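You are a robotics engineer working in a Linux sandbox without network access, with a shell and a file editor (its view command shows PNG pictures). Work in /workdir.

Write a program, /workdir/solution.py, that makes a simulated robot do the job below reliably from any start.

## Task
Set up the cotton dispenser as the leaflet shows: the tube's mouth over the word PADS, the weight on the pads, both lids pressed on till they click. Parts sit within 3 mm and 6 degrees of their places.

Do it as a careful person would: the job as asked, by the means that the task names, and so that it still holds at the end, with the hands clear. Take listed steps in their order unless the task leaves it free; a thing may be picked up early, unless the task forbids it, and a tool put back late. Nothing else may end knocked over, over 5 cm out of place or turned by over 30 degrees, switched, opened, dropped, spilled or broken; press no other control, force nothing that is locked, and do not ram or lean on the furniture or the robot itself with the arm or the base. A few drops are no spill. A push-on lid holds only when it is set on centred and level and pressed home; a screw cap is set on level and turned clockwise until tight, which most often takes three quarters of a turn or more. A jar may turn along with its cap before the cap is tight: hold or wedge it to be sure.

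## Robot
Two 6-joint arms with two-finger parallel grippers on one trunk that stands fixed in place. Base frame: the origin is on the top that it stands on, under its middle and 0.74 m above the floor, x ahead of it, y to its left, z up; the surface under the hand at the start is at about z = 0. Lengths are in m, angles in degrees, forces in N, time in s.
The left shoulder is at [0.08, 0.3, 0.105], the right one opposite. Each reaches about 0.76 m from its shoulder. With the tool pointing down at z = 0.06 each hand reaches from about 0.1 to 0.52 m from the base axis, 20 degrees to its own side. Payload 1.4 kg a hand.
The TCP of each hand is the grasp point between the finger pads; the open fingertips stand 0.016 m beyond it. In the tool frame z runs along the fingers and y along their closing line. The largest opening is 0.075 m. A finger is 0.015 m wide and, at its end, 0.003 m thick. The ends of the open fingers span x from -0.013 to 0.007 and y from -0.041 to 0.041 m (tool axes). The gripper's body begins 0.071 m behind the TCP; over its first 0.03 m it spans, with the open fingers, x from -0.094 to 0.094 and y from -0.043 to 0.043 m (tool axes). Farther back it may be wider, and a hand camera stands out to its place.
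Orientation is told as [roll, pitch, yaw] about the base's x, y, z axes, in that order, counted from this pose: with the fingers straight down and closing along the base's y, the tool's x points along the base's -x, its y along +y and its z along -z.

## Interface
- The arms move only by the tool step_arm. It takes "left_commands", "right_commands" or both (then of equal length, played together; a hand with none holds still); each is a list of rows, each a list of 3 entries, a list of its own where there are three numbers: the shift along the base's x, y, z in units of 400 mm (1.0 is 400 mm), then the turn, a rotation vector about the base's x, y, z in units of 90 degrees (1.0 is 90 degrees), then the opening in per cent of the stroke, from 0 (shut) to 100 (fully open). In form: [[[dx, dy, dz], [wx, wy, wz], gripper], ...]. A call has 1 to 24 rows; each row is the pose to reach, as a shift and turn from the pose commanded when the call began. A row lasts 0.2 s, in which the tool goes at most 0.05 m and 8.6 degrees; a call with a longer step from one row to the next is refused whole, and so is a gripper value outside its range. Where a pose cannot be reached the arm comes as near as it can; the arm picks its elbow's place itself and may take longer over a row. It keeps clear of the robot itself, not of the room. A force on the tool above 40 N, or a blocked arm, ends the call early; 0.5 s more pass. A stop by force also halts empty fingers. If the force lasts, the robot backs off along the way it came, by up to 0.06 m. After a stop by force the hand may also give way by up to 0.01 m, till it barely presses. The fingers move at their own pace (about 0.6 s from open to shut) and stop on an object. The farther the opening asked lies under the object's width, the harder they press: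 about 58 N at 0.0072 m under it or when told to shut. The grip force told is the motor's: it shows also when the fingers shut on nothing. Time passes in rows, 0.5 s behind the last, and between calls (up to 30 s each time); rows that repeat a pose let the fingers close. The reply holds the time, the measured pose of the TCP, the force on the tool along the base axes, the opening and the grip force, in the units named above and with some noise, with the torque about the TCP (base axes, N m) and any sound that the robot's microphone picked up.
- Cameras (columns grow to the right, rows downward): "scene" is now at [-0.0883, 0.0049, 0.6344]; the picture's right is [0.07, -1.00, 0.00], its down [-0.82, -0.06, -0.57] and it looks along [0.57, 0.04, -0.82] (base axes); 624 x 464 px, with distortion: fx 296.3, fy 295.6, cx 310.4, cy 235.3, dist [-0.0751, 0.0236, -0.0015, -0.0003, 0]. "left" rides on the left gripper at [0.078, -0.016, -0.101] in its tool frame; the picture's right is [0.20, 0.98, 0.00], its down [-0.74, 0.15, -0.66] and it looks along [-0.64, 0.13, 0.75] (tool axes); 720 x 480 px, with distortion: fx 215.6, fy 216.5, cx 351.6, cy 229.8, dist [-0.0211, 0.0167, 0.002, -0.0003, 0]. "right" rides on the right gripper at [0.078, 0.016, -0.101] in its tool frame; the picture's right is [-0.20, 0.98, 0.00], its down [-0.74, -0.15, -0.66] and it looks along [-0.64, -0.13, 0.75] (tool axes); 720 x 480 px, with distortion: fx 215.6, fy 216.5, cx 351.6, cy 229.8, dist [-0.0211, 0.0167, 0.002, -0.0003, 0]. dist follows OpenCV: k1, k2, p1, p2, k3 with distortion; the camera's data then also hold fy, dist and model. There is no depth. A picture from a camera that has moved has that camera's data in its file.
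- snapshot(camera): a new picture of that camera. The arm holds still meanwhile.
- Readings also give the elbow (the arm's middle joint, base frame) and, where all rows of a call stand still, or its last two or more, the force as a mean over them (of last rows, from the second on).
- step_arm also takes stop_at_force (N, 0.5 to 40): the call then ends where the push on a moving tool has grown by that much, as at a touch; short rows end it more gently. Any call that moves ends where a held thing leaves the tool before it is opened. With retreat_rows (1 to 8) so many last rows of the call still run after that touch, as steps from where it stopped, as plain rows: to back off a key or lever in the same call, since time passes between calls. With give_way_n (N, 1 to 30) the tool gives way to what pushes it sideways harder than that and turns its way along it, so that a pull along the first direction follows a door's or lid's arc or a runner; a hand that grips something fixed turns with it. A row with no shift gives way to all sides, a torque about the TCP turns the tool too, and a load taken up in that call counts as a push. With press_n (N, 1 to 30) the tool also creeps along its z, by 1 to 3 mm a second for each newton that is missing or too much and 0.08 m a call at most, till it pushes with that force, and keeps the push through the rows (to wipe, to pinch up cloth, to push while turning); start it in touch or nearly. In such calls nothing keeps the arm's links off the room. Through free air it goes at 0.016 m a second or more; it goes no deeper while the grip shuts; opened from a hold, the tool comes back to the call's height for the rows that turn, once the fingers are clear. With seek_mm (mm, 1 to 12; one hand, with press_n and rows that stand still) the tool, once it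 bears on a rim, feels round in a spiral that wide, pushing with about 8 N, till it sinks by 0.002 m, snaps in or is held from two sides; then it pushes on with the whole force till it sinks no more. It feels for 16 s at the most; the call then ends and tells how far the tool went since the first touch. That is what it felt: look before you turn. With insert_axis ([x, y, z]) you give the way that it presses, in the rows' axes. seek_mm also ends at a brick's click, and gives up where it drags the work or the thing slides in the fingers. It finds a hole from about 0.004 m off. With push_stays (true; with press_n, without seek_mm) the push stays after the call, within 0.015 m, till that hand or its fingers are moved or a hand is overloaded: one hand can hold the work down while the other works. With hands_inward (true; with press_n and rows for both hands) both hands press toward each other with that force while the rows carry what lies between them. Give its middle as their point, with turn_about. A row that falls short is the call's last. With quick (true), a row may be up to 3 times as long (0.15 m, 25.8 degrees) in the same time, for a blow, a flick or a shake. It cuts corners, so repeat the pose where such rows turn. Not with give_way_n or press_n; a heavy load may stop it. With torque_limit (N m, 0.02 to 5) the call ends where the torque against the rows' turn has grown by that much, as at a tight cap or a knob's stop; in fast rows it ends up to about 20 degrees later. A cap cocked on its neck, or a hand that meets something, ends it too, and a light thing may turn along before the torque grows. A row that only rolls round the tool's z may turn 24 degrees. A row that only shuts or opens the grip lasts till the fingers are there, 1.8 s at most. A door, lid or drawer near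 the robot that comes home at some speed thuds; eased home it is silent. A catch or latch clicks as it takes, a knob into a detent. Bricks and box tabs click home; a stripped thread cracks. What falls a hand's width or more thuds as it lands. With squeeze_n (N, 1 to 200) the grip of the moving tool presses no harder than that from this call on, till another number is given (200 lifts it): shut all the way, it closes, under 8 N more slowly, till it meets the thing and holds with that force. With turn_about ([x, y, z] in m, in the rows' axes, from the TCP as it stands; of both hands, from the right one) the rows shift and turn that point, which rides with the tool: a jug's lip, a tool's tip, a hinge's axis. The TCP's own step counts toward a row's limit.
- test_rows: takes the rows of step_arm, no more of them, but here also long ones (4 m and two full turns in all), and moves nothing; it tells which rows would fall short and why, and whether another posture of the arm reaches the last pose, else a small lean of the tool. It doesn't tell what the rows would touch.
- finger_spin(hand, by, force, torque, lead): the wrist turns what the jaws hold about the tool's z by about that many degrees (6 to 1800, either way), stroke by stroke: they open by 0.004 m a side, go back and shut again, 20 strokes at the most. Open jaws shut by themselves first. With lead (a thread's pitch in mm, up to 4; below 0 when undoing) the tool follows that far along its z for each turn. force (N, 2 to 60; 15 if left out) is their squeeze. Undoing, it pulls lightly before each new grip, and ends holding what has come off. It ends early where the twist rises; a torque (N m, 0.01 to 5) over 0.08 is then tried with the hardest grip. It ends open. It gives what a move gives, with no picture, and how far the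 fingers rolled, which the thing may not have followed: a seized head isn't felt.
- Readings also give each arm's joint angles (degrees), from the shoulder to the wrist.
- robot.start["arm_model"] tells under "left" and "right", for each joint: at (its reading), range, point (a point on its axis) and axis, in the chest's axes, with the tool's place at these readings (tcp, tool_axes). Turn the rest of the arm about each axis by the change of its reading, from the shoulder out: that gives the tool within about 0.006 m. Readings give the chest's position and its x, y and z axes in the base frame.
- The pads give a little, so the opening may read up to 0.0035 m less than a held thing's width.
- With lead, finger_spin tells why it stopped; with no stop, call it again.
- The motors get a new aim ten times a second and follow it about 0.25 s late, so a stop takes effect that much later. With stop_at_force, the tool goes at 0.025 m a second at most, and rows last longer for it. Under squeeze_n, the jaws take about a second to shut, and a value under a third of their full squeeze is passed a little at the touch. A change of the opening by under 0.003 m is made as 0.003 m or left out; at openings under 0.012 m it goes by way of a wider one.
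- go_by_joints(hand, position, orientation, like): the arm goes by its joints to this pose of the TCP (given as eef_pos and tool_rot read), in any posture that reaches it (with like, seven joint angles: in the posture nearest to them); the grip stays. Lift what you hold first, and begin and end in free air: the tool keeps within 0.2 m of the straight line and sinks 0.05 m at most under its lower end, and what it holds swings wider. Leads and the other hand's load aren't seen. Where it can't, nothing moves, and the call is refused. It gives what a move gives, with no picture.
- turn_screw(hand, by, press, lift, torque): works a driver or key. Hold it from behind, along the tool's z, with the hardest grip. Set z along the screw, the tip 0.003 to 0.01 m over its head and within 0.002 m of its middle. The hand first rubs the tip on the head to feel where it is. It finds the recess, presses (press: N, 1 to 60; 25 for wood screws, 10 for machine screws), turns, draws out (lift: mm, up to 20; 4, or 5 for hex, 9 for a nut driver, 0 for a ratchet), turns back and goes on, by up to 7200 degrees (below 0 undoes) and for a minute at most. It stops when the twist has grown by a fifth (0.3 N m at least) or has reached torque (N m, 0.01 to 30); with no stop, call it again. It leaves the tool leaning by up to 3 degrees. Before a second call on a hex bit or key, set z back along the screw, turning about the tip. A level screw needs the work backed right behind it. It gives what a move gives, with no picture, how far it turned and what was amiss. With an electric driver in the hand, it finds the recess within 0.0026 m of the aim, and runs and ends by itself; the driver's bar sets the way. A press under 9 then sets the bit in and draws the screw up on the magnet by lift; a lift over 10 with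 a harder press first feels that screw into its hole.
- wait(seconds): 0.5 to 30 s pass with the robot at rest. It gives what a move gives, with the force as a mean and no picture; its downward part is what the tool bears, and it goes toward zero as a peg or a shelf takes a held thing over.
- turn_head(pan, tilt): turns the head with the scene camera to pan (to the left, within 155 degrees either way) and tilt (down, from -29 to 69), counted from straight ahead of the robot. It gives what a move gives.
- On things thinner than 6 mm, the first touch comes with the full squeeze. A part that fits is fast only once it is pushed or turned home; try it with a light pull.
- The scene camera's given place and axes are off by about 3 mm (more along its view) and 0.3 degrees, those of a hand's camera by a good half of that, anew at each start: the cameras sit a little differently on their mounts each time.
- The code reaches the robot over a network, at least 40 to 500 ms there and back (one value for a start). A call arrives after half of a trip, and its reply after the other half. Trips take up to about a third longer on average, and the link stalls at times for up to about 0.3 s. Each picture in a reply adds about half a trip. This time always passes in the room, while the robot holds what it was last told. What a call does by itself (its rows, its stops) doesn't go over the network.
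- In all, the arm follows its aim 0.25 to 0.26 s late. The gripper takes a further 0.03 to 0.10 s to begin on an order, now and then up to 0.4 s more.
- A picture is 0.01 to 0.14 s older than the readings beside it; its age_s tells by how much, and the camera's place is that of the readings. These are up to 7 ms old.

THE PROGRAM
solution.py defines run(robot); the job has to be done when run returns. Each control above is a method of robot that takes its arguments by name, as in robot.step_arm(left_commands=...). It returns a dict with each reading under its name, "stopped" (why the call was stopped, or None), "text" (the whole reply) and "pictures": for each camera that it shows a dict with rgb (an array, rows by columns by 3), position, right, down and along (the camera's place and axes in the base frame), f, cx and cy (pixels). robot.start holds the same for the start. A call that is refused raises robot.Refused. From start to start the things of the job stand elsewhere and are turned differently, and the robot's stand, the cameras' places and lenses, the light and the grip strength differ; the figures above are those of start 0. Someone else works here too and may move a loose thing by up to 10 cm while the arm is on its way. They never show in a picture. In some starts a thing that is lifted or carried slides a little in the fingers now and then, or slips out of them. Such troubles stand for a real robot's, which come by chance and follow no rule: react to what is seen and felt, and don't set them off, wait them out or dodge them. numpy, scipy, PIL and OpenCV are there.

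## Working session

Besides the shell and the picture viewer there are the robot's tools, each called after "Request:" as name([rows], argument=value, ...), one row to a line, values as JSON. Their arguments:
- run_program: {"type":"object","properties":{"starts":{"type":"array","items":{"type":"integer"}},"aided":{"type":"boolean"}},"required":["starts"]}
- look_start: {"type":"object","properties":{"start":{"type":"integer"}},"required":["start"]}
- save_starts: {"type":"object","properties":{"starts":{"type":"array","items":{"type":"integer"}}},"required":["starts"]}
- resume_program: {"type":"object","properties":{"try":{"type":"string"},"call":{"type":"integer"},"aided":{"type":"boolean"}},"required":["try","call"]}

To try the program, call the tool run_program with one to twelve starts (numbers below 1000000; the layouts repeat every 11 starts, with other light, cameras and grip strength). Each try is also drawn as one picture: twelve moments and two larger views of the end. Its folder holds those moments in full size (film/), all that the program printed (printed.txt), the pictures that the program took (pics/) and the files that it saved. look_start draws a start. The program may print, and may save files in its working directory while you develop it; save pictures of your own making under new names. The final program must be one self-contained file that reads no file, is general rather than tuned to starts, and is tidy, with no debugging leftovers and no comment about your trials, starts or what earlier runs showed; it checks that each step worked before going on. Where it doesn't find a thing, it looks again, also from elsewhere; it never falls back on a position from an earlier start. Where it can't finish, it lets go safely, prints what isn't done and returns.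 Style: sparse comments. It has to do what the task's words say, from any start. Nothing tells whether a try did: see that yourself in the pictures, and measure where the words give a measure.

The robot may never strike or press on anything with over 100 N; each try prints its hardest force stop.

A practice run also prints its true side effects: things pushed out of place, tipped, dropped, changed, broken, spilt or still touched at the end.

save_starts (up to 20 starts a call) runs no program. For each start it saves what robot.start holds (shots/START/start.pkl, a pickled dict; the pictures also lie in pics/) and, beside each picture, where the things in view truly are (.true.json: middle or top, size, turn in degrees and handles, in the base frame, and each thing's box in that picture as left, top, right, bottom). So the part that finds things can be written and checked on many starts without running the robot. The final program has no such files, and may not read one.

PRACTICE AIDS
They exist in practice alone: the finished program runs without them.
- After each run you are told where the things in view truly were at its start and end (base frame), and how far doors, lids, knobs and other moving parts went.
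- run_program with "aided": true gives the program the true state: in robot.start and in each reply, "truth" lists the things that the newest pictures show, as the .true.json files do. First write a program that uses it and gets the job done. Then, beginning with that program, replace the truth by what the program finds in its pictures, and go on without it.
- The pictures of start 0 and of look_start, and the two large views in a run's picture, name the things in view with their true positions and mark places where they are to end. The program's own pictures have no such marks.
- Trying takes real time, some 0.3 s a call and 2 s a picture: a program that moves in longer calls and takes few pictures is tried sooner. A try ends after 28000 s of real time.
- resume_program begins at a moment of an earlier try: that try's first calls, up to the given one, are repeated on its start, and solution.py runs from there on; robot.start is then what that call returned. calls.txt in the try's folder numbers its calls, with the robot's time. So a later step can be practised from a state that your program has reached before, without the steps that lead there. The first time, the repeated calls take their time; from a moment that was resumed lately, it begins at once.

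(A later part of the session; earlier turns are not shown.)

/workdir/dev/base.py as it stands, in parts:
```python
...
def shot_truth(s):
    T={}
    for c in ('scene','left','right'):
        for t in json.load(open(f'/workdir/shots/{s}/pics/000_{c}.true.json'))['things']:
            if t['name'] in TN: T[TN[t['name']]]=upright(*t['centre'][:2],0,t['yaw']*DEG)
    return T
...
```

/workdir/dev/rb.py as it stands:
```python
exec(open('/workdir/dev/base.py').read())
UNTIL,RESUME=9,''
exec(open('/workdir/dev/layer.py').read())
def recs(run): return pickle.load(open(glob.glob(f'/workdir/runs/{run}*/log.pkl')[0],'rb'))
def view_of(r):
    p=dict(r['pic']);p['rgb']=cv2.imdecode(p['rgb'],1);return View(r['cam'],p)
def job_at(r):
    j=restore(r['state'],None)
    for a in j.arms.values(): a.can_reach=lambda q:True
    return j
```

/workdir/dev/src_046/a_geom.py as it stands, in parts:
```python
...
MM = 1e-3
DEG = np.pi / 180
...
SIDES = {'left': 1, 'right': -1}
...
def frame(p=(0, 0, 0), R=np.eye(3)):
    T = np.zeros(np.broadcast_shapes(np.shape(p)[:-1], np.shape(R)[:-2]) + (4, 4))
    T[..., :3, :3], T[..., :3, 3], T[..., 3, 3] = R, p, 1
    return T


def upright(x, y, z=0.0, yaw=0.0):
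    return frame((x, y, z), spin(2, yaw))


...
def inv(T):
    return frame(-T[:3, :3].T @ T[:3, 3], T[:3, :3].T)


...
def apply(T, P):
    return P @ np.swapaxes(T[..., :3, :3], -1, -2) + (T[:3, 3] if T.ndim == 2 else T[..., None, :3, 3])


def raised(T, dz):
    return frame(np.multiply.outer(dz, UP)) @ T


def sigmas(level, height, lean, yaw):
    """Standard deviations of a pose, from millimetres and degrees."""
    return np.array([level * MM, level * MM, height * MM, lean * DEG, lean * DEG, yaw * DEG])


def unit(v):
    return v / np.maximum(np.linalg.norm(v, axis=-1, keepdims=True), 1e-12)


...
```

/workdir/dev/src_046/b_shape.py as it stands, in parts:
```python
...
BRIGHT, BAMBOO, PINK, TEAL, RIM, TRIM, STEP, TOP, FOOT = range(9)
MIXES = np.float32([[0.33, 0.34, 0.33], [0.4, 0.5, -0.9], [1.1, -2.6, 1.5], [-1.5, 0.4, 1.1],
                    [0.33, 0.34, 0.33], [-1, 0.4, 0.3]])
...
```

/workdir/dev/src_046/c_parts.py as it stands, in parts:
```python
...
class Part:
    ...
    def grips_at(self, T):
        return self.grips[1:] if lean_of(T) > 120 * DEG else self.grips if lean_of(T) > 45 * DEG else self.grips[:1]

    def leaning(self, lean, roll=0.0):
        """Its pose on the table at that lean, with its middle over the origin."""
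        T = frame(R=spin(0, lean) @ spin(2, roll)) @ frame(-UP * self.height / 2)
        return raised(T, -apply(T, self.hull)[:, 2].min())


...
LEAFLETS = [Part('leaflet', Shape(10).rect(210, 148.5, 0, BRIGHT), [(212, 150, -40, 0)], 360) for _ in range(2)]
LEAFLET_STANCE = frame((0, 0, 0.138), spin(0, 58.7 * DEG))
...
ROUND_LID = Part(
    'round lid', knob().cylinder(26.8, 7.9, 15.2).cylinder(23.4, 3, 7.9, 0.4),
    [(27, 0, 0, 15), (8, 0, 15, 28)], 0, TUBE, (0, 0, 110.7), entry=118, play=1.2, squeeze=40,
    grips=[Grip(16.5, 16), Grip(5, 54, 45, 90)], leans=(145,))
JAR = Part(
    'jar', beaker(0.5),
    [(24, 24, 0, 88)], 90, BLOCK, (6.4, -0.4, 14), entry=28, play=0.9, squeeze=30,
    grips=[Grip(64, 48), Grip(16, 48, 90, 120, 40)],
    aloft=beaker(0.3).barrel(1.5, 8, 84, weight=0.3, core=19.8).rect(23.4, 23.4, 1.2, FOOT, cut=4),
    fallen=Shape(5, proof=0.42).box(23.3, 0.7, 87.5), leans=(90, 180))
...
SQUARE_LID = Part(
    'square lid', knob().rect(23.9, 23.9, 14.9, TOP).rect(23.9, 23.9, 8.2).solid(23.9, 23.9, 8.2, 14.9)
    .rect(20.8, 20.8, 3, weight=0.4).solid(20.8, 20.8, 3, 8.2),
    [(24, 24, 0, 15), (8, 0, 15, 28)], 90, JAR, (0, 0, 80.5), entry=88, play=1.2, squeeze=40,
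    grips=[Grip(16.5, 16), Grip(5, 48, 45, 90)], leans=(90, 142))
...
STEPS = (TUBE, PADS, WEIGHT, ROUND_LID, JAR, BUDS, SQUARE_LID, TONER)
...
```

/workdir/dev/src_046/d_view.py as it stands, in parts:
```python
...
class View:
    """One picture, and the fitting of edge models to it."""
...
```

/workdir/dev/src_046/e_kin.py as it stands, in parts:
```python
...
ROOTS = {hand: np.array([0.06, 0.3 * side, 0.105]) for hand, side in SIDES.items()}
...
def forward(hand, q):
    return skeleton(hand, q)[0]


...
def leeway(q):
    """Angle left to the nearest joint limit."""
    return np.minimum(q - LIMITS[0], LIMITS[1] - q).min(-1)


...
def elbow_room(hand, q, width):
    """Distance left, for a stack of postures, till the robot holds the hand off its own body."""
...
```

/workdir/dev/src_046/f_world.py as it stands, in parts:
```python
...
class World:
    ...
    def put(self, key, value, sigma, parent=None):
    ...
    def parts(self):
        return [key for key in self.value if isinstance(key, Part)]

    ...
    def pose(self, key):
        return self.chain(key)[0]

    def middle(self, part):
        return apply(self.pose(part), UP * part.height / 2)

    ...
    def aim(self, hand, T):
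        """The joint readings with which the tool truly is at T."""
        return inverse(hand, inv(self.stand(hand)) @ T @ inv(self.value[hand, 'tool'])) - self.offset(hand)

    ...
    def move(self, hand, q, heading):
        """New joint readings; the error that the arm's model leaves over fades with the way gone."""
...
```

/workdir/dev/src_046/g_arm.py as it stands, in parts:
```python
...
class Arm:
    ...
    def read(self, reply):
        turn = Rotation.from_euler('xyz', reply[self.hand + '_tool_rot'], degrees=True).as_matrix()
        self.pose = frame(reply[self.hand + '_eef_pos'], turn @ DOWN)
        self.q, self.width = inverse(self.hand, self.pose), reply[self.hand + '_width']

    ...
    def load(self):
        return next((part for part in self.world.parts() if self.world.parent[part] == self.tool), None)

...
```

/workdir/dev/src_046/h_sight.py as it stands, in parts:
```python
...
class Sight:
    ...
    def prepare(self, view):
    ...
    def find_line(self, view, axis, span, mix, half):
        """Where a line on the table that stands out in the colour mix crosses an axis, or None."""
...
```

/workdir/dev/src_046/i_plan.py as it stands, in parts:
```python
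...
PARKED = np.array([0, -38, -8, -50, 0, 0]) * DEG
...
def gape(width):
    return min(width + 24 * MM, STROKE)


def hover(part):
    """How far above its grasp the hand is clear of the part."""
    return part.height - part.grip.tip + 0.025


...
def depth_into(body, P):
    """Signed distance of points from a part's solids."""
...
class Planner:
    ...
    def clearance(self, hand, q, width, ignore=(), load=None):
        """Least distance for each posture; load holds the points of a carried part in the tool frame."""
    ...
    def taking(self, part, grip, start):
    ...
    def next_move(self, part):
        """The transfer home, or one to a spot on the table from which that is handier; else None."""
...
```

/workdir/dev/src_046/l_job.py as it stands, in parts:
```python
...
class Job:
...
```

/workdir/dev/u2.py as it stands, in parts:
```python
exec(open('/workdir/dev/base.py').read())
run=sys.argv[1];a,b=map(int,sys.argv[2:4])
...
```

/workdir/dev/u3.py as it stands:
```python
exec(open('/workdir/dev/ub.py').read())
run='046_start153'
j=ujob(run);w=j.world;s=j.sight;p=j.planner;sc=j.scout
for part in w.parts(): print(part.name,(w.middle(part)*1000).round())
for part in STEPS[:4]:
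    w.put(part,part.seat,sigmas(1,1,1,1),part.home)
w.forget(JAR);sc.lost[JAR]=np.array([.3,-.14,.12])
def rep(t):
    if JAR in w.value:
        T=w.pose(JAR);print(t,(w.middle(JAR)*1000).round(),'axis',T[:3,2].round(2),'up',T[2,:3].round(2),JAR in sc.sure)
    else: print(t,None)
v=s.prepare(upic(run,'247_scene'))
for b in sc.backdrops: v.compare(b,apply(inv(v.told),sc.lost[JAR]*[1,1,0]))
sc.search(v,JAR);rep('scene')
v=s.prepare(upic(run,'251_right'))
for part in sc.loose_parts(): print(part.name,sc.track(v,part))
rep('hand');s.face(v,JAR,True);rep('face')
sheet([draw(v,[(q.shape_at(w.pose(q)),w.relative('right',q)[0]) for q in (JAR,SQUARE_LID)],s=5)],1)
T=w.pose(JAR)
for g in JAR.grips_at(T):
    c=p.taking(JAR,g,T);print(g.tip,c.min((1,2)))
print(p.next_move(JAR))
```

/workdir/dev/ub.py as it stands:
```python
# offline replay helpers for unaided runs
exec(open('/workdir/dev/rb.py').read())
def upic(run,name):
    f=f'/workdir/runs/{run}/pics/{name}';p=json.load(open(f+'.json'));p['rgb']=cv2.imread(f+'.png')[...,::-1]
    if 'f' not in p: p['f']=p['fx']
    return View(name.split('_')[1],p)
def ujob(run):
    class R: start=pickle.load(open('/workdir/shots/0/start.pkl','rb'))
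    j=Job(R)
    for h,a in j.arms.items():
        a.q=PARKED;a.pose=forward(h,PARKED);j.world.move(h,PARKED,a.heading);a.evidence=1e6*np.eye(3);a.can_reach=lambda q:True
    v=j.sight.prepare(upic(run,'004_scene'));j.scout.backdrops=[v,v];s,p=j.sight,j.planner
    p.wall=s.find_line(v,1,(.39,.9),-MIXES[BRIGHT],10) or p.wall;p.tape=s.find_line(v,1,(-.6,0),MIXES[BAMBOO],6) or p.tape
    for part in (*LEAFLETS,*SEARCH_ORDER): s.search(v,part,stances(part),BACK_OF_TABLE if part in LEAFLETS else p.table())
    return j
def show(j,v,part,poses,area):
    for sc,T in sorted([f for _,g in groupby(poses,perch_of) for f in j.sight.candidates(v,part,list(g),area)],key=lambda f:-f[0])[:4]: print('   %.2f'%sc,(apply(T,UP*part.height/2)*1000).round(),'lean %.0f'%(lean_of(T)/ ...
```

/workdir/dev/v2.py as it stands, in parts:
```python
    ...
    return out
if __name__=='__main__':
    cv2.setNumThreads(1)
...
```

```bash
cd /workdir && cat >> dev/u3.py <<'E'
for g in JAR.grips_at(T):
    c=p.taking(JAR,g,T);print(g.tip);print(c[:,:,::12].transpose(0,2,1).round(1))
    poses=(T@g.grasps)[:,::12]
    for hand in SIDES:
        q=w.aim(hand,poses.reshape(-1,4,4));ok=(leeway(q)>2.5*DEG)&(np.abs(poses[...,2,1])<.6).ravel()
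        for k in np.flatnonzero(ok):
            qs=w.aim(hand,raised(poses.reshape(-1,4,4)[k],np.array([0,hover(JAR)/2,hover(JAR)])))
            print(hand,divmod(k,4),(qs[0]/DEG).round(),'lee',(leeway(qs)/DEG).round(),'gap',(p.clearance(hand,qs,gape(g.width),[JAR])*1000).round(),'nolid',(p.clearance(hand,qs,gape(g.width),[JAR,SQUARE_LID])*1000).round(),'room',(elbow_room(hand,qs,gape(g.width))*1000).round())
E
python dev/u3.py | tail -n +20 | sed 's/np.int64//g'
```

```text
None
0.064
[[[inf inf inf inf inf inf inf inf inf inf inf inf inf inf inf inf inf inf inf inf inf]
  [inf inf inf inf inf inf inf inf inf inf inf inf inf inf inf inf inf inf inf inf inf]
  [inf inf inf inf inf inf inf inf inf inf inf inf inf inf inf inf inf inf inf inf inf]
  [inf inf inf inf inf inf inf inf inf inf inf inf inf inf inf inf inf inf inf inf inf]]

 [[inf inf inf inf inf inf inf inf inf inf inf inf inf inf inf inf inf inf inf inf inf]
  [inf inf inf inf inf inf inf inf inf inf inf inf inf inf inf inf inf inf inf inf inf]
  [inf inf inf inf inf inf inf inf inf inf inf inf inf inf inf inf inf inf inf inf inf]
  [inf inf inf inf inf inf inf inf inf inf inf inf inf inf inf inf inf inf inf inf inf]]]
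right ((0), (3)) [ 19. -33.  62. -59.  19.  -5.] lee [23. 28. 33.] gap [-3. 18. 41.] nolid [-3. 18. 41.] room [-4.  0.  8.]
right ((1), (3)) [ 19. -46.  71. -65.  18.  -9.] lee [14. 19. 25.] gap [ 0.  7. 25.] nolid [ 0.  7. 25.] room [-6. -4. -3.]
right ((2), (3)) [ 22. -61.  79. -69.  14. -14.] lee [ 6. 12. 17.] gap [-13.   9.  15.] nolid [-13.   9.  15.] room [-33. -10.  -1.]
0.016
[[[inf inf inf inf inf inf inf inf inf inf inf inf inf inf inf inf inf inf inf inf inf inf inf inf inf inf inf]
  [inf inf inf inf inf inf inf inf inf inf inf inf inf inf inf inf inf inf inf inf inf inf inf inf inf inf inf]
  [inf inf inf inf inf inf inf inf inf inf inf inf inf inf inf inf inf inf inf inf inf inf inf inf inf inf inf]
  [inf inf inf inf inf inf inf inf inf inf inf inf inf inf inf inf inf inf inf inf inf inf inf inf inf inf inf]]

 [[inf inf inf inf inf inf inf inf inf inf inf inf inf inf inf inf inf inf inf inf inf inf inf inf inf inf inf]
  [inf inf inf inf inf inf inf inf inf inf inf inf inf inf inf inf inf inf inf inf inf inf inf inf inf inf inf]
  [inf inf inf inf inf inf inf inf inf inf inf inf inf inf inf inf inf inf inf inf inf inf inf inf inf inf inf]
  [inf inf inf inf inf inf inf inf inf inf inf inf inf inf inf inf inf inf inf inf inf inf inf inf inf inf inf]]]
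right ((7), (3)) [ 22.  30.   5. -14.  19.   9.] lee [12.  7.  2.] gap [-18. -11.  -4.] nolid [-18. -11.  -4.] room [74. 67. 61.]
right ((8), (3)) [ 21.  20.  15. -24.  19.   6.] lee [22. 17. 11.] gap [-11.  -7.  -1.] nolid [-11.  -7.  -1.] room [78. 74. 70.]
right ((9), (3)) [ 21.  10.  25. -34.  20.   4.] lee [32. 27. 21.] gap [-18. -11.   2.] nolid [-18. -11.   2.] room [75. 74. 73.]
right ((10), (3)) [ 20.   0.  35. -45.  20.   1.] lee [43. 37. 31.] gap [-13.  -6.  10.] nolid [-13.  -6.  10.] room [65. 67. 70.]
right ((11), (3)) [ 20. -10.  45. -56.  20.  -3.] lee [40. 44. 41.] gap [-17.   3.  20.] nolid [-17.   3.  20.] room [51. 56. 61.]
right ((12), (3)) [ 20. -20.  55. -66.  19.  -6.] lee [30. 34. 39.] gap [-9. 13. 32.] nolid [-9. 13. 32.] room [36. 40. 48.]
right ((13), (3)) [ 20. -29.  65. -77.  17. -10.] lee [20. 25. 30.] gap [-23.  -7.  17.] nolid [-23.  -7.  17.] room [25. 30. 34.]
```

```bash
cd /workdir && grep -l next_move dev/*.py | grep -v -e baseline -e candidate | xargs ls -lt | head; cat dev/par.py; cat dev/w4.py
```

```text
-rw-r--r-- 1 agent agent 1667 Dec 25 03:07 dev/u3.py
-rw-r--r-- 1 agent agent 1555 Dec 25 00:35 dev/x4.py
-rw-r--r-- 1 agent agent  688 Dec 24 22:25 dev/r84.py
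-rw-r--r-- 1 agent agent  486 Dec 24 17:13 dev/smoke.py
-rw-r--r-- 1 agent agent 1003 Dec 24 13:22 dev/p3.py
-rw-r--r-- 1 agent agent 1322 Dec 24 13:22 dev/p1.py
-rw-r--r-- 1 agent agent  625 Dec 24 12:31 dev/f3.py
def m_block(p):
    s=Shape(6).rect(102,p['hy'],28,TOP,cut=6).rect(102,p['hy'],p['z0'],cut=6,weight=.3).solid(102,p['hy'],0,28)
    s.ring(p['r1'],28,BRIGHT,at=(p['x1'],p['y']),sign=-1).rect(p['h2'],p['h2'],28,BRIGHT,at=(p['x2'],p['y']),sign=-1).ring(p['r3'],28,BRIGHT,at=(p['x3'],p['y']),sign=-1)
    s.line((-92,-p['hy']-.2,p['l1']),(92,-p['hy']-.2,p['l1']),(0,0,1),BRIGHT,weight=.5).line((-92,-p['hy']-.2,p['l0']),(92,-p['hy']-.2,p['l0']),(0,0,-1),BRIGHT,weight=.5)
    return s
def m_tube(p):
    s=Shape(5).ring(p['rim'],p['h'],RIM,2.4).barrel(p['r'],6,112,BRIGHT,.5).ring(p['rf'],p['zf'],BRIGHT,weight=.5)
    s.spacing=4
    return s.window(p['rw'],p['arc'],p['w0'],p['w1'],TRIM,1.6)
def m_pads(p): return Shape().cylinder(p['r'],p['z0'],p['h'],foot=.7)
def m_weight(p):
    s=Shape(3).ring(p['r'],p['z'],STEP).solid(p['r'],0,p['z']-1,p['z'])
    return s.ring(p['rk'],p['h'],weight=.5).solid(p['rk'],0,p['h']-1,p['h']).solid(5.5,0,p['z'],p['h']-1)
def m_rlid(p): return Shape(3,BAMBOO).cylinder(p['r'],p['z0'],p['z1']).cylinder(p['rk'],p['z1'],p['h'],.4,.5).cylinder(p['rp'],0,p['z0'],.3)
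def m_slid(p):
    return Shape(3,BAMBOO).rect(p['r'],p['r'],p['z1'],TOP).rect(p['r'],p['r'],p['z0']).solid(p['r'],p['r'],p['z0'],p['z1']).cylinder(p['rk'],p['z1'],p['h'],.4,.5).rect(p['rp'],p['rp'],0,weight=.3).solid(p['rp'],p['rp'],0,p['z0'])
def m_jar(p): return Shape(6).rect(p['rim'],p['rim'],p['h'],RIM,1.8).barrel(p['r'],5,84,BRIGHT,.5,True).rect(p['rf'],p['rf'],p['zf'],BRIGHT,weight=.5)
def m_buds(p): return Shape(3).ring(p['r'],p['z0'],PINK,rise=-1).ring(p['r'],p['z1'],PINK,rise=1).barrel(p['r'],p['z0'],p['z1'],PINK).solid(p['r'],0,3,70)
def m_toner(p):
    s=Shape().ring(p['r'],p['z0'],TEAL).barrel(p['r'],3,p['zs']-2,TEAL).solid(p['r'],0,p['z0'],p['zs']).cylinder(p['rk'],p['zk'],p['h'])
    return s.window(p['r']+.1,p['arc'],p['w0'],p['w1'],TEAL)
PAR={'dispenser block':(m_block,dict(hy=46,z0=0,x1=-61.5,r1=27.8,x2=6.4,h2=24.9,x3=66.3,r3=19.8,y=0,l0=6,l1=22.3)),
'pad tube':(m_tube,dict(rim=25.6,h=118,r=27,rf=24.4,zf=18,rw=27,arc=43.3,w0=18.6,w1=44.5)),
'cotton pad stack':(m_pads,dict(r=22.5,z0=0,h=66)),
'steel weight':(m_weight,dict(r=22.6,z=7.3,rk=6.7,h=23)),
'round bamboo lid':(m_rlid,dict(r=27,z0=7.5,z1=15,rk=8,h=27.7,rp=21.6)),
'square bud jar':(m_jar,dict(rim=22.7,h=88,r=23.8,rf=21,zf=5.5)),
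'cotton bud sheaf':(m_buds,dict(r=17.6,z0=22.5,z1=51.5)),
'square bamboo lid':(m_slid,dict(r=24,z0=7.5,z1=15,rk=8,h=27.7,rp=19.5)),
'toner bottle':(m_toner,dict(r=19,z0=1,zs=76,rk=11.8,zk=86,h=106,arc=55,w0=27.7,w1=54.7))}
# benchmark of the searches for lost parts
exec(open('/workdir/dev/rb.py').read())
import re,multiprocessing as mp
cv2.setNumThreads(1)
def one(d):
    txt=open(d+'/out.txt').read();out=[]
    if 'DROPPED' not in txt and 'left the tool' not in txt: return out
    R=[r for r in pickle.load(open(d+'/log.pkl','rb')) if r['kind']=='pic'];S=[r for r in R if r['cam']=='scene']
    for m in re.finditer(r'\[(\d+) \d+\] !! (DROPPED|step_arm.*left the tool)',txt):
        n=int(m.group(1));s=re.search(r'\[(\d+) \d+\]\s+search scene (.*?) (True|False)',txt[m.end():])
        if not s or int(s.group(1))>n+25: continue
        part=next(p for p in STEPS if p.name==s.group(2));r=[r for r in S if r['n']<=int(s.group(1))][-1]
        try: j=job_at(r)
        except Exception as e: continue
        if part not in j.scout.lost: continue
        j.world.forget(part);j.scout.shunned={p:[] for p in SEARCH_ORDER};j.planner.whim=0;t=loads(r['truth'])[part]
        v=j.sight.prepare(view_of(r));t0=time.time()
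        for p in j.scout.loose_parts(): j.scout.track(v,p)
        for b in (S[0],[x for x in S if x['n']<n][-1]): v.compare(view_of(b),apply(inv(v.told),j.scout.lost[part]*[1,1,0]))
        C=[];orig=j.sight.candidates
        def cand(*a,**k):
            c=orig(*a,**k);C.extend(c);return c
        j.sight.candidates=cand;t0=time.time()
        ok=j.scout.search(v,part);e=np.linalg.norm(j.world.middle(part)-t['centre'])/MM if ok else -1
        dist=lambda T:np.linalg.norm(apply(T,UP*part.height/2)-t['centre'])/MM
        f=lambda c:'%.2f l%3.0f z%2.0f'%(c[0],lean_of(c[1])/DEG,c[1][2,3]/MM) if c else '-'
        out.append('%-8s %4d %-10s t%3d z%3.0f %s %s e%4.0f l%3.0f | near %s | ghost %s %.0fs'%(d[14:].replace('start',''),r['n'],part.name,t['tilt'],t['centre'][2]/MM,'' if t['n']==r['n'] else 'old','OK ' if 0<=e<22 else 'BAD' if ok else '---',e,lean_of(j.world.pose(part))/DEG if ok else 0,f(max([c for c in C if dist(c[1])<22],key=lambda c:c[0],default=None)),f(max([c for c in C if dist(c[1])>=22],key=lambda c:c[0],default=None)),time.time()-t0))
    return out
with mp.Pool(2) as P:
    for o in P.imap(one,[d for d in sorted(glob.glob('/workdir/runs/0*')) if d[14:17]>='027' and glob.glob(d+'/log.pkl')]):
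        for l in o: print(l,flush=True)
```

```bash
cd /workdir && cat dev/layer.py dev/build.sh; ls dev/x*.py; grep -l "D.drop\|sabot\|practice" dev/*.py | head
```

```text
# ================================================================ dev layer
import pickle, time, io, traceback
np.set_printoptions(precision=2, suppress=True, linewidth=190)
ALLP = LEAFLETS + [BLOCK] + list(STEPS)
TN = {'dispenser block': BLOCK, 'pad tube': TUBE, 'cotton pad stack': PADS, 'steel weight': WEIGHT, 'round bamboo lid': ROUND_LID, 'square bud jar': JAR, 'cotton bud sheaf': BUDS, 'square bamboo lid': SQUARE_LID, 'toner bottle': TONER}
GRIPS = [g for p in STEPS for g in p.grips]
class D: bad = 0; out = None; n = 0; t = 0; truth = {}; t0 = time.time(); recs = []; job = None; last = None; pic = None
def L(*a):
    if D.out: print(f'[{D.n} {D.t:.0f}]', *a, file=D.out, flush=True)
class Pk(pickle.Pickler):
    def persistent_id(s, o):
        if isinstance(o, Part): return ALLP.index(o)
        if isinstance(o, Grip): return 100 + GRIPS.index(o)
        if isinstance(o, Spy): return -1
class Up(pickle.Unpickler):
    robot = None
    def persistent_load(s, i): return s.robot if i < 0 else GRIPS[i - 100] if i >= 100 else ALLP[i] if i < len(ALLP) else "stub%d" % i
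def dumps(o):
    f = io.BytesIO(); Pk(f).dump(o); return f.getvalue()
def loads(b, robot=None):
    u = Up(io.BytesIO(b)); u.robot = robot; return u.load()
def plain(o): return {k: v for k, v in vars(o).items() if k not in ('robot', 'world', 'arms', 'sight', 'planner', 'view', 'hands', 'scout', 'backdrops')}
def pieces(job): return dict(job=job, world=job.world, planner=job.planner, sight=job.sight, scout=job.scout, **job.arms)
def state(job): return dumps({k: plain(o) for k, o in pieces(job).items()})
def restore(b, robot):
    job = Job.__new__(Job); job.robot = robot; job.world = World(); job.arms = {}
    for h in SIDES:
        a = job.arms[h] = Arm.__new__(Arm); a.robot, a.world, a.clicks = robot, job.world, 0
    job.sight = Sight(robot, job.world, job.arms); job.planner = Planner(job.world, job.arms)
    job.hands = Hands(job.world, job.arms, job.planner); job.scout = Scout(robot, job.world, job.sight, job.planner, job.hands); job.heard = {}
    S = loads(b, robot)
    for k, o in pieces(job).items(): vars(o).update(S.get(k, {}))
    for a in job.arms.values():
        if not hasattr(a, 'first'): a.first, a.bias, a.evidence = frame(R=DOWN), np.zeros(3), 1e6 * np.eye(3)
    return job
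class Spy:
    def __init__(s, r): s.r = r; s.start = r.start; s.Refused = r.Refused; s.note(r.start)
    def note(s, rep):
        D.t = rep.get('time_s', D.t)
        tr = rep.get('truth') or []
        for t in (tr['things'] if isinstance(tr, dict) and 'things' in tr else tr):
            if isinstance(t, dict) and t.get('name') in TN:
                p = TN[t['name']]; o = D.truth.get(p); D.truth[p] = dict(t, n=D.n)
                if o and D.job and not isinstance(D.job.world.parent.get(p), (tuple, Part)) and np.linalg.norm(np.subtract(o['centre'], t['centre'])) > .006:
                    L('!! moved', p.name, o['centre'], t['centre'], 'tilt', t.get('tilt'), 'yaw', o['yaw'], t['yaw'])
    def __getattr__(s, name):
        def call(**kw):
            D.n += 1
            if time.time() - D.t0 > getattr(D, 'cap', 2300): L('CAP'); raise KeyboardInterrupt
            rep = getattr(s.r, name)(**kw); s.note(rep)
            if name == 'snapshot':
                D.pic = D.n
                p = dict(rep['pictures'][kw['camera']]); p['rgb'] = cv2.imencode('.png', np.asarray(p['rgb'], np.uint8))[1]
                D.recs.append(dict(n=D.n, kind='pic', cam=kw['camera'], pic=p, state=state(D.job), truth=dumps(D.truth)))
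            elif name != 'test_rows':
                D.last = rep
                D.recs.append(dict(n=D.n, kind=name, kw=kw, rep={k: v for k, v in rep.items() if k not in ('pictures', 'truth')}))
                odd = [l for l in rep['text'].split('\n') if not l.startswith(('time_s', 'left_', 'right_', 'chest', 'head', 'left joints', 'right joints', 'stops so far')) and l.strip()]
                if rep['stopped'] or odd: L('!!', name, odd)
                for h, a in D.job.arms.items() if D.job else ():
                    if a.load() and abs(rep[h + '_width'] - a.width) > .25 * MM and a.opening == 0: L('!! width', a.width, rep[h + '_width'], rep[h + '_grip_force'])
            elif 'fall short' in rep['text']: L('  short:', rep['text'][:170].replace('\n', ' '))
            return rep
        return call
def hook(cls, name):
    def deco(f):
        if hasattr(cls, name):
            orig = getattr(cls, name)
            setattr(cls, name, lambda s, *a, **k: f(lambda: orig(s, *a, **k), s, *a, **k))
    return deco
def mmdeg(v): return np.r_[v[:3] / MM, v[3:] / DEG]
def vs_truth(w, part):
    t = D.truth.get(part)
    if not t or part not in w.value: return ''
    T = w.pose(part); c = apply(T, UP * part.height / 2)
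    return 'err%s %s %.1f' % ('' if t['n'] == D.pic else '(old)', ((c - t['centre']) / MM).round(1), wrap(yaw_of(T) - t.get('yaw', 0) * DEG, part.period or 1e-6) / DEG)
FITS = []
@hook(View, 'fit')
def _(go, s, *a, **k):
    f = go(); FITS.append(f); return f
@hook(Sight, 'observe')
def _(go, s, view, part, *a, **k):
    FITS.clear(); M = s.world.relative(view.name, part)[0]; R = s.world.pose(part)[:3, :3]
    r = go(); d = untwist(inv(M) @ s.world.relative(view.name, part)[0])
    L('    obs', view.name, part.name, r, ' '.join('q%.2f s%.0f n%d' % (f.quality, f.strain, f.count) if f else '-' for f in FITS), 'd', mmdeg(np.r_[R @ d[:3], R @ d[3:]]).round(1), vs_truth(s.world, part))
    D.recs.append(dict(n=D.pic, kind='obs', part=ALLP.index(part), res=r, before=M, after=s.world.relative(view.name, part)[0], fits=[f and tuple(f) for f in FITS]))
    return r
@hook(Sight, 'search')
def _(go, s, view, part, *a, **k):
    t = time.time(); r = go(); L('  search', view.name, part.name, r, '%.1fs' % (time.time() - t), vs_truth(s.world, part)); return r
@hook(Sight, 'candidates')
def _(go, s, *a, **k):
    r = go(); L('    cands', [(round(float(c[0]), 2), *(c[1][:2, 3] * 1000).round().astype(int).tolist()) for c in sorted(r, key=lambda c: -c[0])[:4]]); return r
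@hook(Sight, 'find_fingers')
def _(go, s, view):
    FITS.clear(); go(); L('fingers', view.name, [f and round(f.quality, 2) for f in FITS], mmdeg(untwist(s.world.value[view.name])))
@hook(Arm, 'follow')
def _(go, s, path, *a, **k):
    go(); L('   follow', s.hand, 'to', (s.q / DEG).round(), 'miss', (s.q - path[-1]) / DEG, 'mm', ((s.pose - forward(s.hand, np.array(path[-1])))[:3, 3] / MM).round(1), 'F', np.array(D.last[s.hand + '_force']))
@hook(Arm, 'stroke')
def _(go, s, goal, way):
    q = s.q; go(); L('   stroke', way.astype(int), 'by', (goal - q) / DEG, 'miss', (s.q - goal) / DEG)
@hook(Arm, 'bow')
def _(go, s, angle, push=0):
    q = s.q; go(); L('   bow %.2f push %.0f' % (angle / DEG, push), 'moved', (s.q - q) / DEG, 'F', np.array(D.last[s.hand + '_force']))
@hook(Arm, 'grip')
def _(go, s, *a, **k):
    go(); L('   grip', a, 'width %.1f' % (s.width / MM), D.last and D.last[s.hand + '_grip_force'])
@hook(Hands, 'trim')
def _(go, s, arm, key, goal, *a, **k):
    def e():
        e, J = s.miss(arm, key, goal); r = e - J[:, 1] * e[2] / J[2, 1]; r[2] = e[2]; return mmdeg(r)
    e0 = e(); r = go(); L('  trim', e0, '->', e()); return r
@hook(Hands, 'lower')
def _(go, s, arm, key, goal, *a, **k):
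    r = go(); L('  lower rest', mmdeg(-s.miss(arm, key, goal)[0])); return r
for nm in ('pick', 'insert', 'press', 'step', 'recover', 'set_down'):
    @hook(Job, nm)
    def _(go, s, *a, nm=nm, **k):
        part = next((x for x in a if isinstance(x, Part)), None)
        if nm == 'recover':
            D.bad += 1; open(f'ck_{D.n}.pkl', 'wb').write(state(s))
            if D.bad > getattr(D, "most", 7): raise KeyboardInterrupt
        L('==', nm, part and part.name, 'real %.0fs' % (time.time() - D.t0))
        if nm == 'step':
            open(f'ck_{D.n}.pkl', 'wb').write(state(s))
            if STEPS.index(part) >= UNTIL: raise KeyboardInterrupt
        try: r = go()
        except Trouble as t: L('TROUBLE', nm, t); raise
        if nm in ('insert', 'press') and part in D.truth and BLOCK in D.truth:
            b = D.truth[BLOCK]; t = D.truth[part]
            L('== true in block', (spin(2, -b['yaw'] * DEG) @ (np.array(t['centre']) - b['centre']) / MM).round(1), 'yaw', round(wrap((t.get('yaw', 0) - b['yaw']) * DEG, part.period or 1e-6) / DEG, 1), 'est in home', mmdeg(untwist(s.world.value[part])) if part in s.world.value else None)
        return r
_run, _init = run, Job.__init__
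def run(robot):
    D.out = open('out.txt', 'w'); spy = Spy(robot)
    def init(s, r):
        if RESUME:
            vars(s).update(vars(restore(open(RESUME, 'rb').read(), spy))); Job.begin = lambda s: s.recover() if any(a.load() for a in s.arms.values()) else None; D.n = int(RESUME.split('_')[-1][:-4])
        else: _init(s, r)
        D.job = s
    Job.__init__ = init
    try: _run(spy)
    except KeyboardInterrupt: pass
    except Exception: L(traceback.format_exc()); print(traceback.format_exc()[-90:])
    finally:
        L('END real %.0fs' % (time.time() - D.t0)); pickle.dump(D.recs, open('log.pkl', 'wb'))
#!/bin/bash
# usage: build.sh [until] [resume checkpoint] [extra file]
cd /workdir
{ cat src/*.py; echo; echo "UNTIL, RESUME = ${1:-9}, '${2:+/workdir/$2}'"; cat dev/layer.py; [ -n "$3" ] && cat $3; } > solution.py
python -c "import solution"
dev/x1.py
dev/x2.py
dev/x3.py
dev/x4.py
dev/xr.py
dev/x2.py
```

```bash
cd /workdir && cat dev/x4.py dev/x2.py
```

```text
D.most = 30; D.cap = 1500
def work(s):
    s.begin(); w, hands = s.world, s.hands
    plan = s.planner.next_move(BUDS); arm = plan.arm; spot = righted(w.pose(BUDS)); rng = np.random.default_rng()
    base = w.pose(BUDS) @ plan.grasp
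    for k in range(99):
        h = (33, 22)[k % 2] * MM; lean = (0, 0.7, 1.5)[k // 2 % 3] * DEG; a = rng.uniform(0, 7)
        try:
            T = w.pose(BUDS)
            g = inv(T) @ frame((T - spot)[:3, 3]) @ base
            arm.hold = plan.grip
            if k == 0: s.pick(BUDS, plan)
            else:
                arm.grip(gape(arm.hold.width)); hands.slide(arm, T @ g); arm.grip(0, 20); w.attach(BUDS, arm.tool); w.loosen(BUDS, w.jolt(BUDS, sigmas(1, .3, .7, 2), arm.hold.tip))
            goal = frame(spot[:3, 3] + UP * h, rot(lean * np.array([np.cos(a), np.sin(a), 0]))) @ upright(0, 0, 0, yaw_of(w.pose(BUDS)))
            hands.slide(arm, goal @ inv(w.value[BUDS]))
            s.scout.look(arm, BUDS)
            A = w.pose(BUDS); t0 = dict(D.truth[BUDS])
            arm.grip(43 * MM)
            w.attach(BUDS, None); w.put(BUDS, righted(A), sigmas(3, .3, .1, 1))
            seen = s.scout.look(arm, BUDS); t1 = D.truth[BUDS]
            L('XX h %.0f want %.1f lean %.2f true %s' % (A[2, 3] / MM, lean / DEG, lean_of(A) / DEG, t0['tilt']), 'axis', A[:2, 2] / DEG, 'est', ((w.middle(BUDS) - apply(A, UP * .0365))[:2] / MM).round(1), 'moved', ((np.array(t1['centre']) - t0['centre']) / MM).round(), t1['tilt'], seen)
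        except Trouble as t:
            L('XX trouble', t); raise
Job.work = work

# ---- practice drops (dev only)
class X: rng = None; todo = None; armed = None; collect = False; share = 1.0; only = None
def x_init(job):
    if X.rng is None:
        X.rng = np.random.default_rng(int(np.asarray(job.robot.start['pictures']['scene']['rgb']).sum()) % 100003 if 'scene' in job.robot.start.get('pictures', {}) else 1)
        X.todo = [p for p in STEPS if X.rng.random() < (0.5 if p in (TUBE, JAR) and X.collect else X.share) and (not X.only or p in X.only)]
        L('drops planned', [p.name for p in X.todo])
@hook(Hands, 'travel')
def _(go, s, arm, T):
    x_init(D.job); part = arm.load()
    if part not in X.todo: return go()
    X.todo.remove(part); s.park(but=arm)
    path = s.planner.route(arm, s.world.aim(arm.hand, T))
    k = max(1, int(len(path) * X.rng.uniform(0.3, 0.97)))
    orig = arm.rows
    def rows(poses):
        r = orig(poses)
        for row in r[arm.hand + '_commands'][-7:]: row[2] = min(100., 100 * (arm.hold.width + 0.008) / STROKE)
        return r
    if k > 12: arm.follow(path[:k - 12], 0.025)
    arm.rows = rows
    try: arm.follow(path[max(k - 12, 0):k], 0.025)
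    except Trouble as t: L('drop trouble', t)
    del arm.rows
    L('!! DROPPED', part.name, 'from', (s.world.pose(part)[:3, 3] / MM).round())
    for _ in range(2): arm.play([arm.command] * 2)
    raise Trouble('practice drop')
```

```bash
cd /workdir && cat > dev/y1.py <<'E'
# can a dropped part be planned for?
exec(open('/workdir/dev/base.py').read())
import multiprocessing as mp
cv2.setNumThreads(1)
def case(s,k,seed):
    class R: start=pickle.load(open(f'/workdir/shots/{s}/start.pkl','rb'))
    j=Job(R);w=j.world;p=j.planner
    for h,a in j.arms.items():
        a.q=PARKED;a.pose=forward(h,PARKED);w.move(h,PARKED,a.heading);a.can_reach=lambda q:True
    T=shot_truth(s);things=json.load(open(f'/workdir/shots/{s}/pics/000_scene.true.json'))['things']
    g=next(t for t in things if t['name']=='green unit frame')['centre'];p.tape=g[1]+.245;p.wall=p.tape+.81
    for q in STEPS:
        if q not in T: return None
    for q,X in T.items(): w.put(q,X@LEAFLET_STANCE@frame((0,0,.02)) if q in LEAFLETS else X,sigmas(1,1,1,1))
    part=STEPS[k]
    for q in STEPS[:k]: w.put(q,q.seat,sigmas(1,1,1,1),q.home)
    rng=np.random.default_rng([s,k,seed]);a,b=T[part][:2,3],(w.pose(part.home)@part.seat)[:2,3]
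    def gap(X): return min(depth_into(o.body,apply(inv(w.pose(o))@X,part.hull)).min() for o in w.parts() if o is not part)
    def bad(X):
        P=apply(X,part.hull)
        return gap(X)<0 or min(depth_into(part.body,apply(inv(X)@w.pose(o),o.hull)).min() for o in w.parts() if o is not part)<0 or P[:,1].max()>p.wall or P[:,0].min()<.03 or min(np.hypot(*(P-r)[:,:2].T).min() for r in ROOTS.values())<.05
    while True:
        xy=a+(b-a)*rng.uniform(0,1);xy=xy+rng.normal(0,.03,2)
        lean=rng.choice(part.leans,p=[.8,.2] if len(part.leans)>1 else [1])
        X=upright(*xy,0,rng.uniform(0,7))@part.leaning(lean)
        if not bad(X): break
    d=unit(np.r_[rng.normal(size=2),0]) if part.period==90*DEG or lean>100*DEG else X[:3,0]*rng.choice([-1,1])
    for _ in range(int(rng.exponential(.04 if part.period==90*DEG or lean>100*DEG else .08)/.002)):
        if bad(frame(d*.002)@X): break
        X=frame(d*.002)@X
    w.put(part,X,sigmas(1,1,1,1))
    near=min((o for o in w.parts() if o is not part),key=lambda o:depth_into(o.body,apply(inv(w.pose(o))@X,part.hull)).min())
    return j,part,'%2d %d %d %-10s at %s lean %3.0f axis %4.0f near %s %.0f wall %.0f'%(s,k,seed,part.name,(w.middle(part)[:2]*1000).round(),lean/DEG,np.arctan2(X[1,2],X[0,2])/DEG,near.name,gap(X)/MM,(p.wall-w.middle(part)[1])/MM)
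def one(a):
    c=case(*a)
    if not c: return None
    j,part,txt=c;t=time.time();plan=j.planner.next_move(part)
    return '%s %s %.0fs'%('NONE' if plan is None else 'ok  ',txt,time.time()-t)+('' if plan is None else ' cost %.1f'%plan.cost)
if __name__=='__main__':
    with mp.Pool(2) as P:
        for o in P.imap(one,[(s,k,n) for n in range(int(sys.argv[1])) for s in range(11) for k in range(8)]):
            if o: print(o,flush=True)
E
grep -h "wall\|tape" runs/043_start138/printed.txt | head -2; python - <<'E'
exec(open('/workdir/dev/base.py').read())
for s in range(11):
    class R: start=pickle.load(open(f'/workdir/shots/{s}/start.pkl','rb'))
    j=Job(R);v=j.sight.prepare(View('scene',R.start['pictures']['scene']))
    things=json.load(open(f'/workdir/shots/{s}/pics/000_scene.true.json'))['things']
    g=next(t for t in things if t['name']=='green unit frame')['centre']
    print(s,g,j.sight.find_line(v,1,(.39,.9),-MIXES[BRIGHT],10),j.sight.find_line(v,1,(-.6,0),MIXES[BAMBOO],6),[p.name for p in (*STEPS,LEAFLETS[0]) if p not in shot_truth(s)])
E
```

```text
0 [0.388, -0.555, 0.059] 0.4950000000000001 -0.3149999999999997 []
1 [0.388, -0.555, 0.059] 0.4890000000000001 -0.3059999999999997 []
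2 [0.388, -0.555, 0.059] 0.4860000000000001 -0.3149999999999997 []
3 [0.388, -0.455, 0.059] 0.5970000000000002 -0.20999999999999963 ['round lid']
4 [0.388, -0.555, 0.059] 0.4950000000000001 -0.3149999999999997 []
5 [0.338, -0.555, 0.059] 0.4950000000000001 -0.3059999999999997 ['round lid']
6 [0.388, -0.555, 0.059] 0.4830000000000001 -0.3179999999999997 []
7 [0.338, -0.405, 0.059] 0.6390000000000002 -0.1619999999999996 ['leaflet']
8 [0.388, -0.555, 0.059] 0.4920000000000001 -0.3119999999999997 []
9 [0.388, -0.555, 0.059] 0.4950000000000001 -0.3149999999999997 []
10 [0.338, -0.505, 0.059] 0.5430000000000001 -0.2639999999999997 []
```

```bash
cd /workdir && python - <<'E'
s=open('dev/y1.py').read()
s=s.replace("""    for q in STEPS:
        if q not in T: return None
""","""    T.setdefault(ROUND_LID,upright(.25,p.wall-.1))
""").replace("p.wall=p.tape+.81","p.wall=p.tape+.805")
open('dev/y1.py','w').write(s)
E
export OMP_NUM_THREADS=1 OPENBLAS_NUM_THREADS=1; time timeout 560 python dev/y1.py 4 > /tmp/y1.txt; wc -l /tmp/y1.txt; grep NONE /tmp/y1.txt; awk '$NF>40 && $1=="ok"' /tmp/y1.txt | wc -l
```

```text
79 /tmp/y1.txt
NONE  0 3 0 round lid  at [261. 252.] lean 145 axis  -24 near block 83 wall 243 3s
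NONE  1 4 0 jar        at [ 438. -114.] lean  90 axis -115 near leaflet 2 wall 609 5s
NONE  1 7 0 toner      at [ 498. -181.] lean  90 axis    1 near leaflet 1 wall 676 0s
NONE  2 3 0 round lid  at [169. 338.] lean 145 axis  -63 near block 152 wall 157 2s
NONE  3 2 0 weight     at [161. 259.] lean 135 axis  -90 near block 110 wall 336 1s
NONE  3 3 0 round lid  at [291. 434.] lean 145 axis  132 near block 87 wall 161 1s
NONE  4 1 0 pad stack  at [349. 452.] lean  90 axis -149 near round lid 119 wall 43 0s
NONE  4 3 0 round lid  at [330. 348.] lean 145 axis  -55 near block 98 wall 147 2s
NONE  5 3 0 round lid  at [256. 350.] lean 145 axis   -7 near block 98 wall 145 2s
NONE  5 5 0 bud sheaf  at [ 406. -148.] lean  90 axis   87 near leaflet 2 wall 643 0s
NONE  6 1 0 pad stack  at [466. 297.] lean  90 axis   88 near leaflet 2 wall 198 0s
NONE  6 3 0 round lid  at [406. 248.] lean 145 axis  -50 near block 20 wall 247 2s
NONE  6 5 0 bud sheaf  at [ 483. -118.] lean  90 axis  126 near leaflet 7 wall 613 0s
NONE  7 2 0 weight     at [163. 331.] lean 135 axis   10 near block 44 wall 314 0s
NONE  7 3 0 round lid  at [244. 400.] lean 145 axis  -89 near block 3 wall 245 2s
NONE  8 2 0 weight     at [297. 244.] lean 135 axis -157 near block 4 wall 251 2s
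NONE  8 3 0 round lid  at [197. 232.] lean 145 axis -170 near block 15 wall 263 0s
NONE  9 2 0 weight     at [267. 151.] lean 135 axis   51 near block 51 wall 344 2s
NONE  9 3 0 round lid  at [193. 269.] lean 145 axis  102 near block 123 wall 226 2s
0
real	9m20.015s
user	0m0.321s
sys	0m0.027s
```

```bash
cd /workdir && ls -t /tmp/*.txt | head -20; grep -v NONE /tmp/y1.txt | awk '{print $NF, $0}' | sort -n | tail -22 | cut -c1-130
```

```text
/tmp/y1.txt
/tmp/w4_new.txt
/tmp/w4_old.txt
/tmp/s_new.txt
/tmp/s_old.txt
/tmp/a.txt
/tmp/b.txt
/tmp/o3.txt
/tmp/o2.txt
/tmp/p1.txt
/tmp/s.txt
11.0 ok    8 0 0 tube       at [345. 284.] lean  90 axis -124 near block 18 wall 211 10s cost 11.0
12.6 ok    6 2 0 weight     at [184. 204.] lean 135 axis  -51 near round lid 114 wall 291 3s cost 12.6
12.7 ok    0 2 0 weight     at [145.  78.] lean 135 axis  -44 near block 106 wall 417 4s cost 12.7
12.8 ok    7 0 0 tube       at [339. 395.] lean  90 axis  112 near block 16 wall 250 13s cost 12.8
12.9 ok    5 7 0 toner      at [ 390. -152.] lean  90 axis   58 near leaflet 0 wall 647 7s cost 12.9
13.0 ok    6 7 0 toner      at [ 465. -125.] lean  90 axis -153 near leaflet 0 wall 620 41s cost 13.0
13.0 ok    7 7 0 toner      at [444. -82.] lean  90 axis  127 near block 237 wall 727 52s cost 13.0
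13.1 ok    7 5 0 bud sheaf  at [188. -73.] lean  90 axis   75 near square lid 36 wall 718 35s cost 13.1
13.8 ok    4 7 0 toner      at [ 328. -182.] lean  90 axis   88 near leaflet 146 wall 677 52s cost 13.8
14.6 ok    4 2 0 weight     at [272. 207.] lean 135 axis  128 near block 0 wall 288 2s cost 14.6
14.8 ok    8 5 0 bud sheaf  at [372. -56.] lean  90 axis   72 near block 52 wall 551 19s cost 14.8
15.1 ok    2 6 0 square lid at [268.  15.] lean 142 axis  -82 near block 16 wall 480 4s cost 15.1
16.6 ok    5 2 0 weight     at [205. 311.] lean 135 axis  -69 near round lid 43 wall 184 2s cost 16.6
17.5 ok    1 6 0 square lid at [ 189. -203.] lean 142 axis  -57 near block 223 wall 698 8s cost 17.5
18.3 ok    9 4 0 jar        at [382. 106.] lean 180 axis  127 near block 0 wall 389 14s cost 18.3
18.6 ok    3 7 0 toner      at [387.  59.] lean  90 axis  -66 near block 0 wall 536 38s cost 18.6
19.7 ok    0 7 0 toner      at [ 526. -231.] lean  90 axis -113 near leaflet 81 wall 726 39s cost 19.7
20.5 ok    3 0 0 tube       at [282. 382.] lean  90 axis  -52 near block 2 wall 213 5s cost 20.5
25.2 ok    1 3 0 round lid  at [323. 328.] lean 145 axis -114 near block 83 wall 167 3s cost 25.2
25.8 ok    8 4 0 jar        at [427.  25.] lean  90 axis  112 near leaflet 1 wall 470 10s cost 25.8
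27.0 ok    2 2 0 weight     at [199. 214.] lean 135 axis   77 near block 27 wall 281 2s cost 27.0
29.7 ok    2 7 0 toner      at [ 462. -142.] lean  90 axis  -97 near leaflet 1 wall 637 26s cost 29.7
```

```bash
cd /workdir && cut -c1-52 /tmp/w4_new.txt | awk '{$1="";$2=""; print}' | sed 's/ *[Oo][KlD].*//; s/ BAD.*//; s/ ---.*//' | sort | uniq -c; for d in runs/0{27,28,29,3,4}*_start*; do [ -f $d/out.txt ] && grep -h "left the tool" $d/out.txt | grep -c TROUBLE >/dev/null; done; grep -l "left the tool" runs/*/printed.txt | wc -l
```

```text
      4   bud sheaf t 0 z 37
      5   bud sheaf t 90 z 18
      1   jar t 0 z 44
      1   jar t 70 z 37
      9   jar t 90 z 24
      1   jar t 90 z 31
      1   pad stack t 0 z 33
      1   pad stack t 45 z 38
      1   pad stack t 89 z 22
      4   pad stack t 90 z 22
      1   pad stack t 91 z 22
      7   round lid t 0 z 14
      2   square lid t 0 z 14
      1   square lid t 0 z 42
      2   square lid t 0 z116
      3   toner t 0 z 53
      2   tube t 0 z 59
      5   tube t 90 z 27
      8   weight t 0 z 12
      1   weight t135 z 12
18
```

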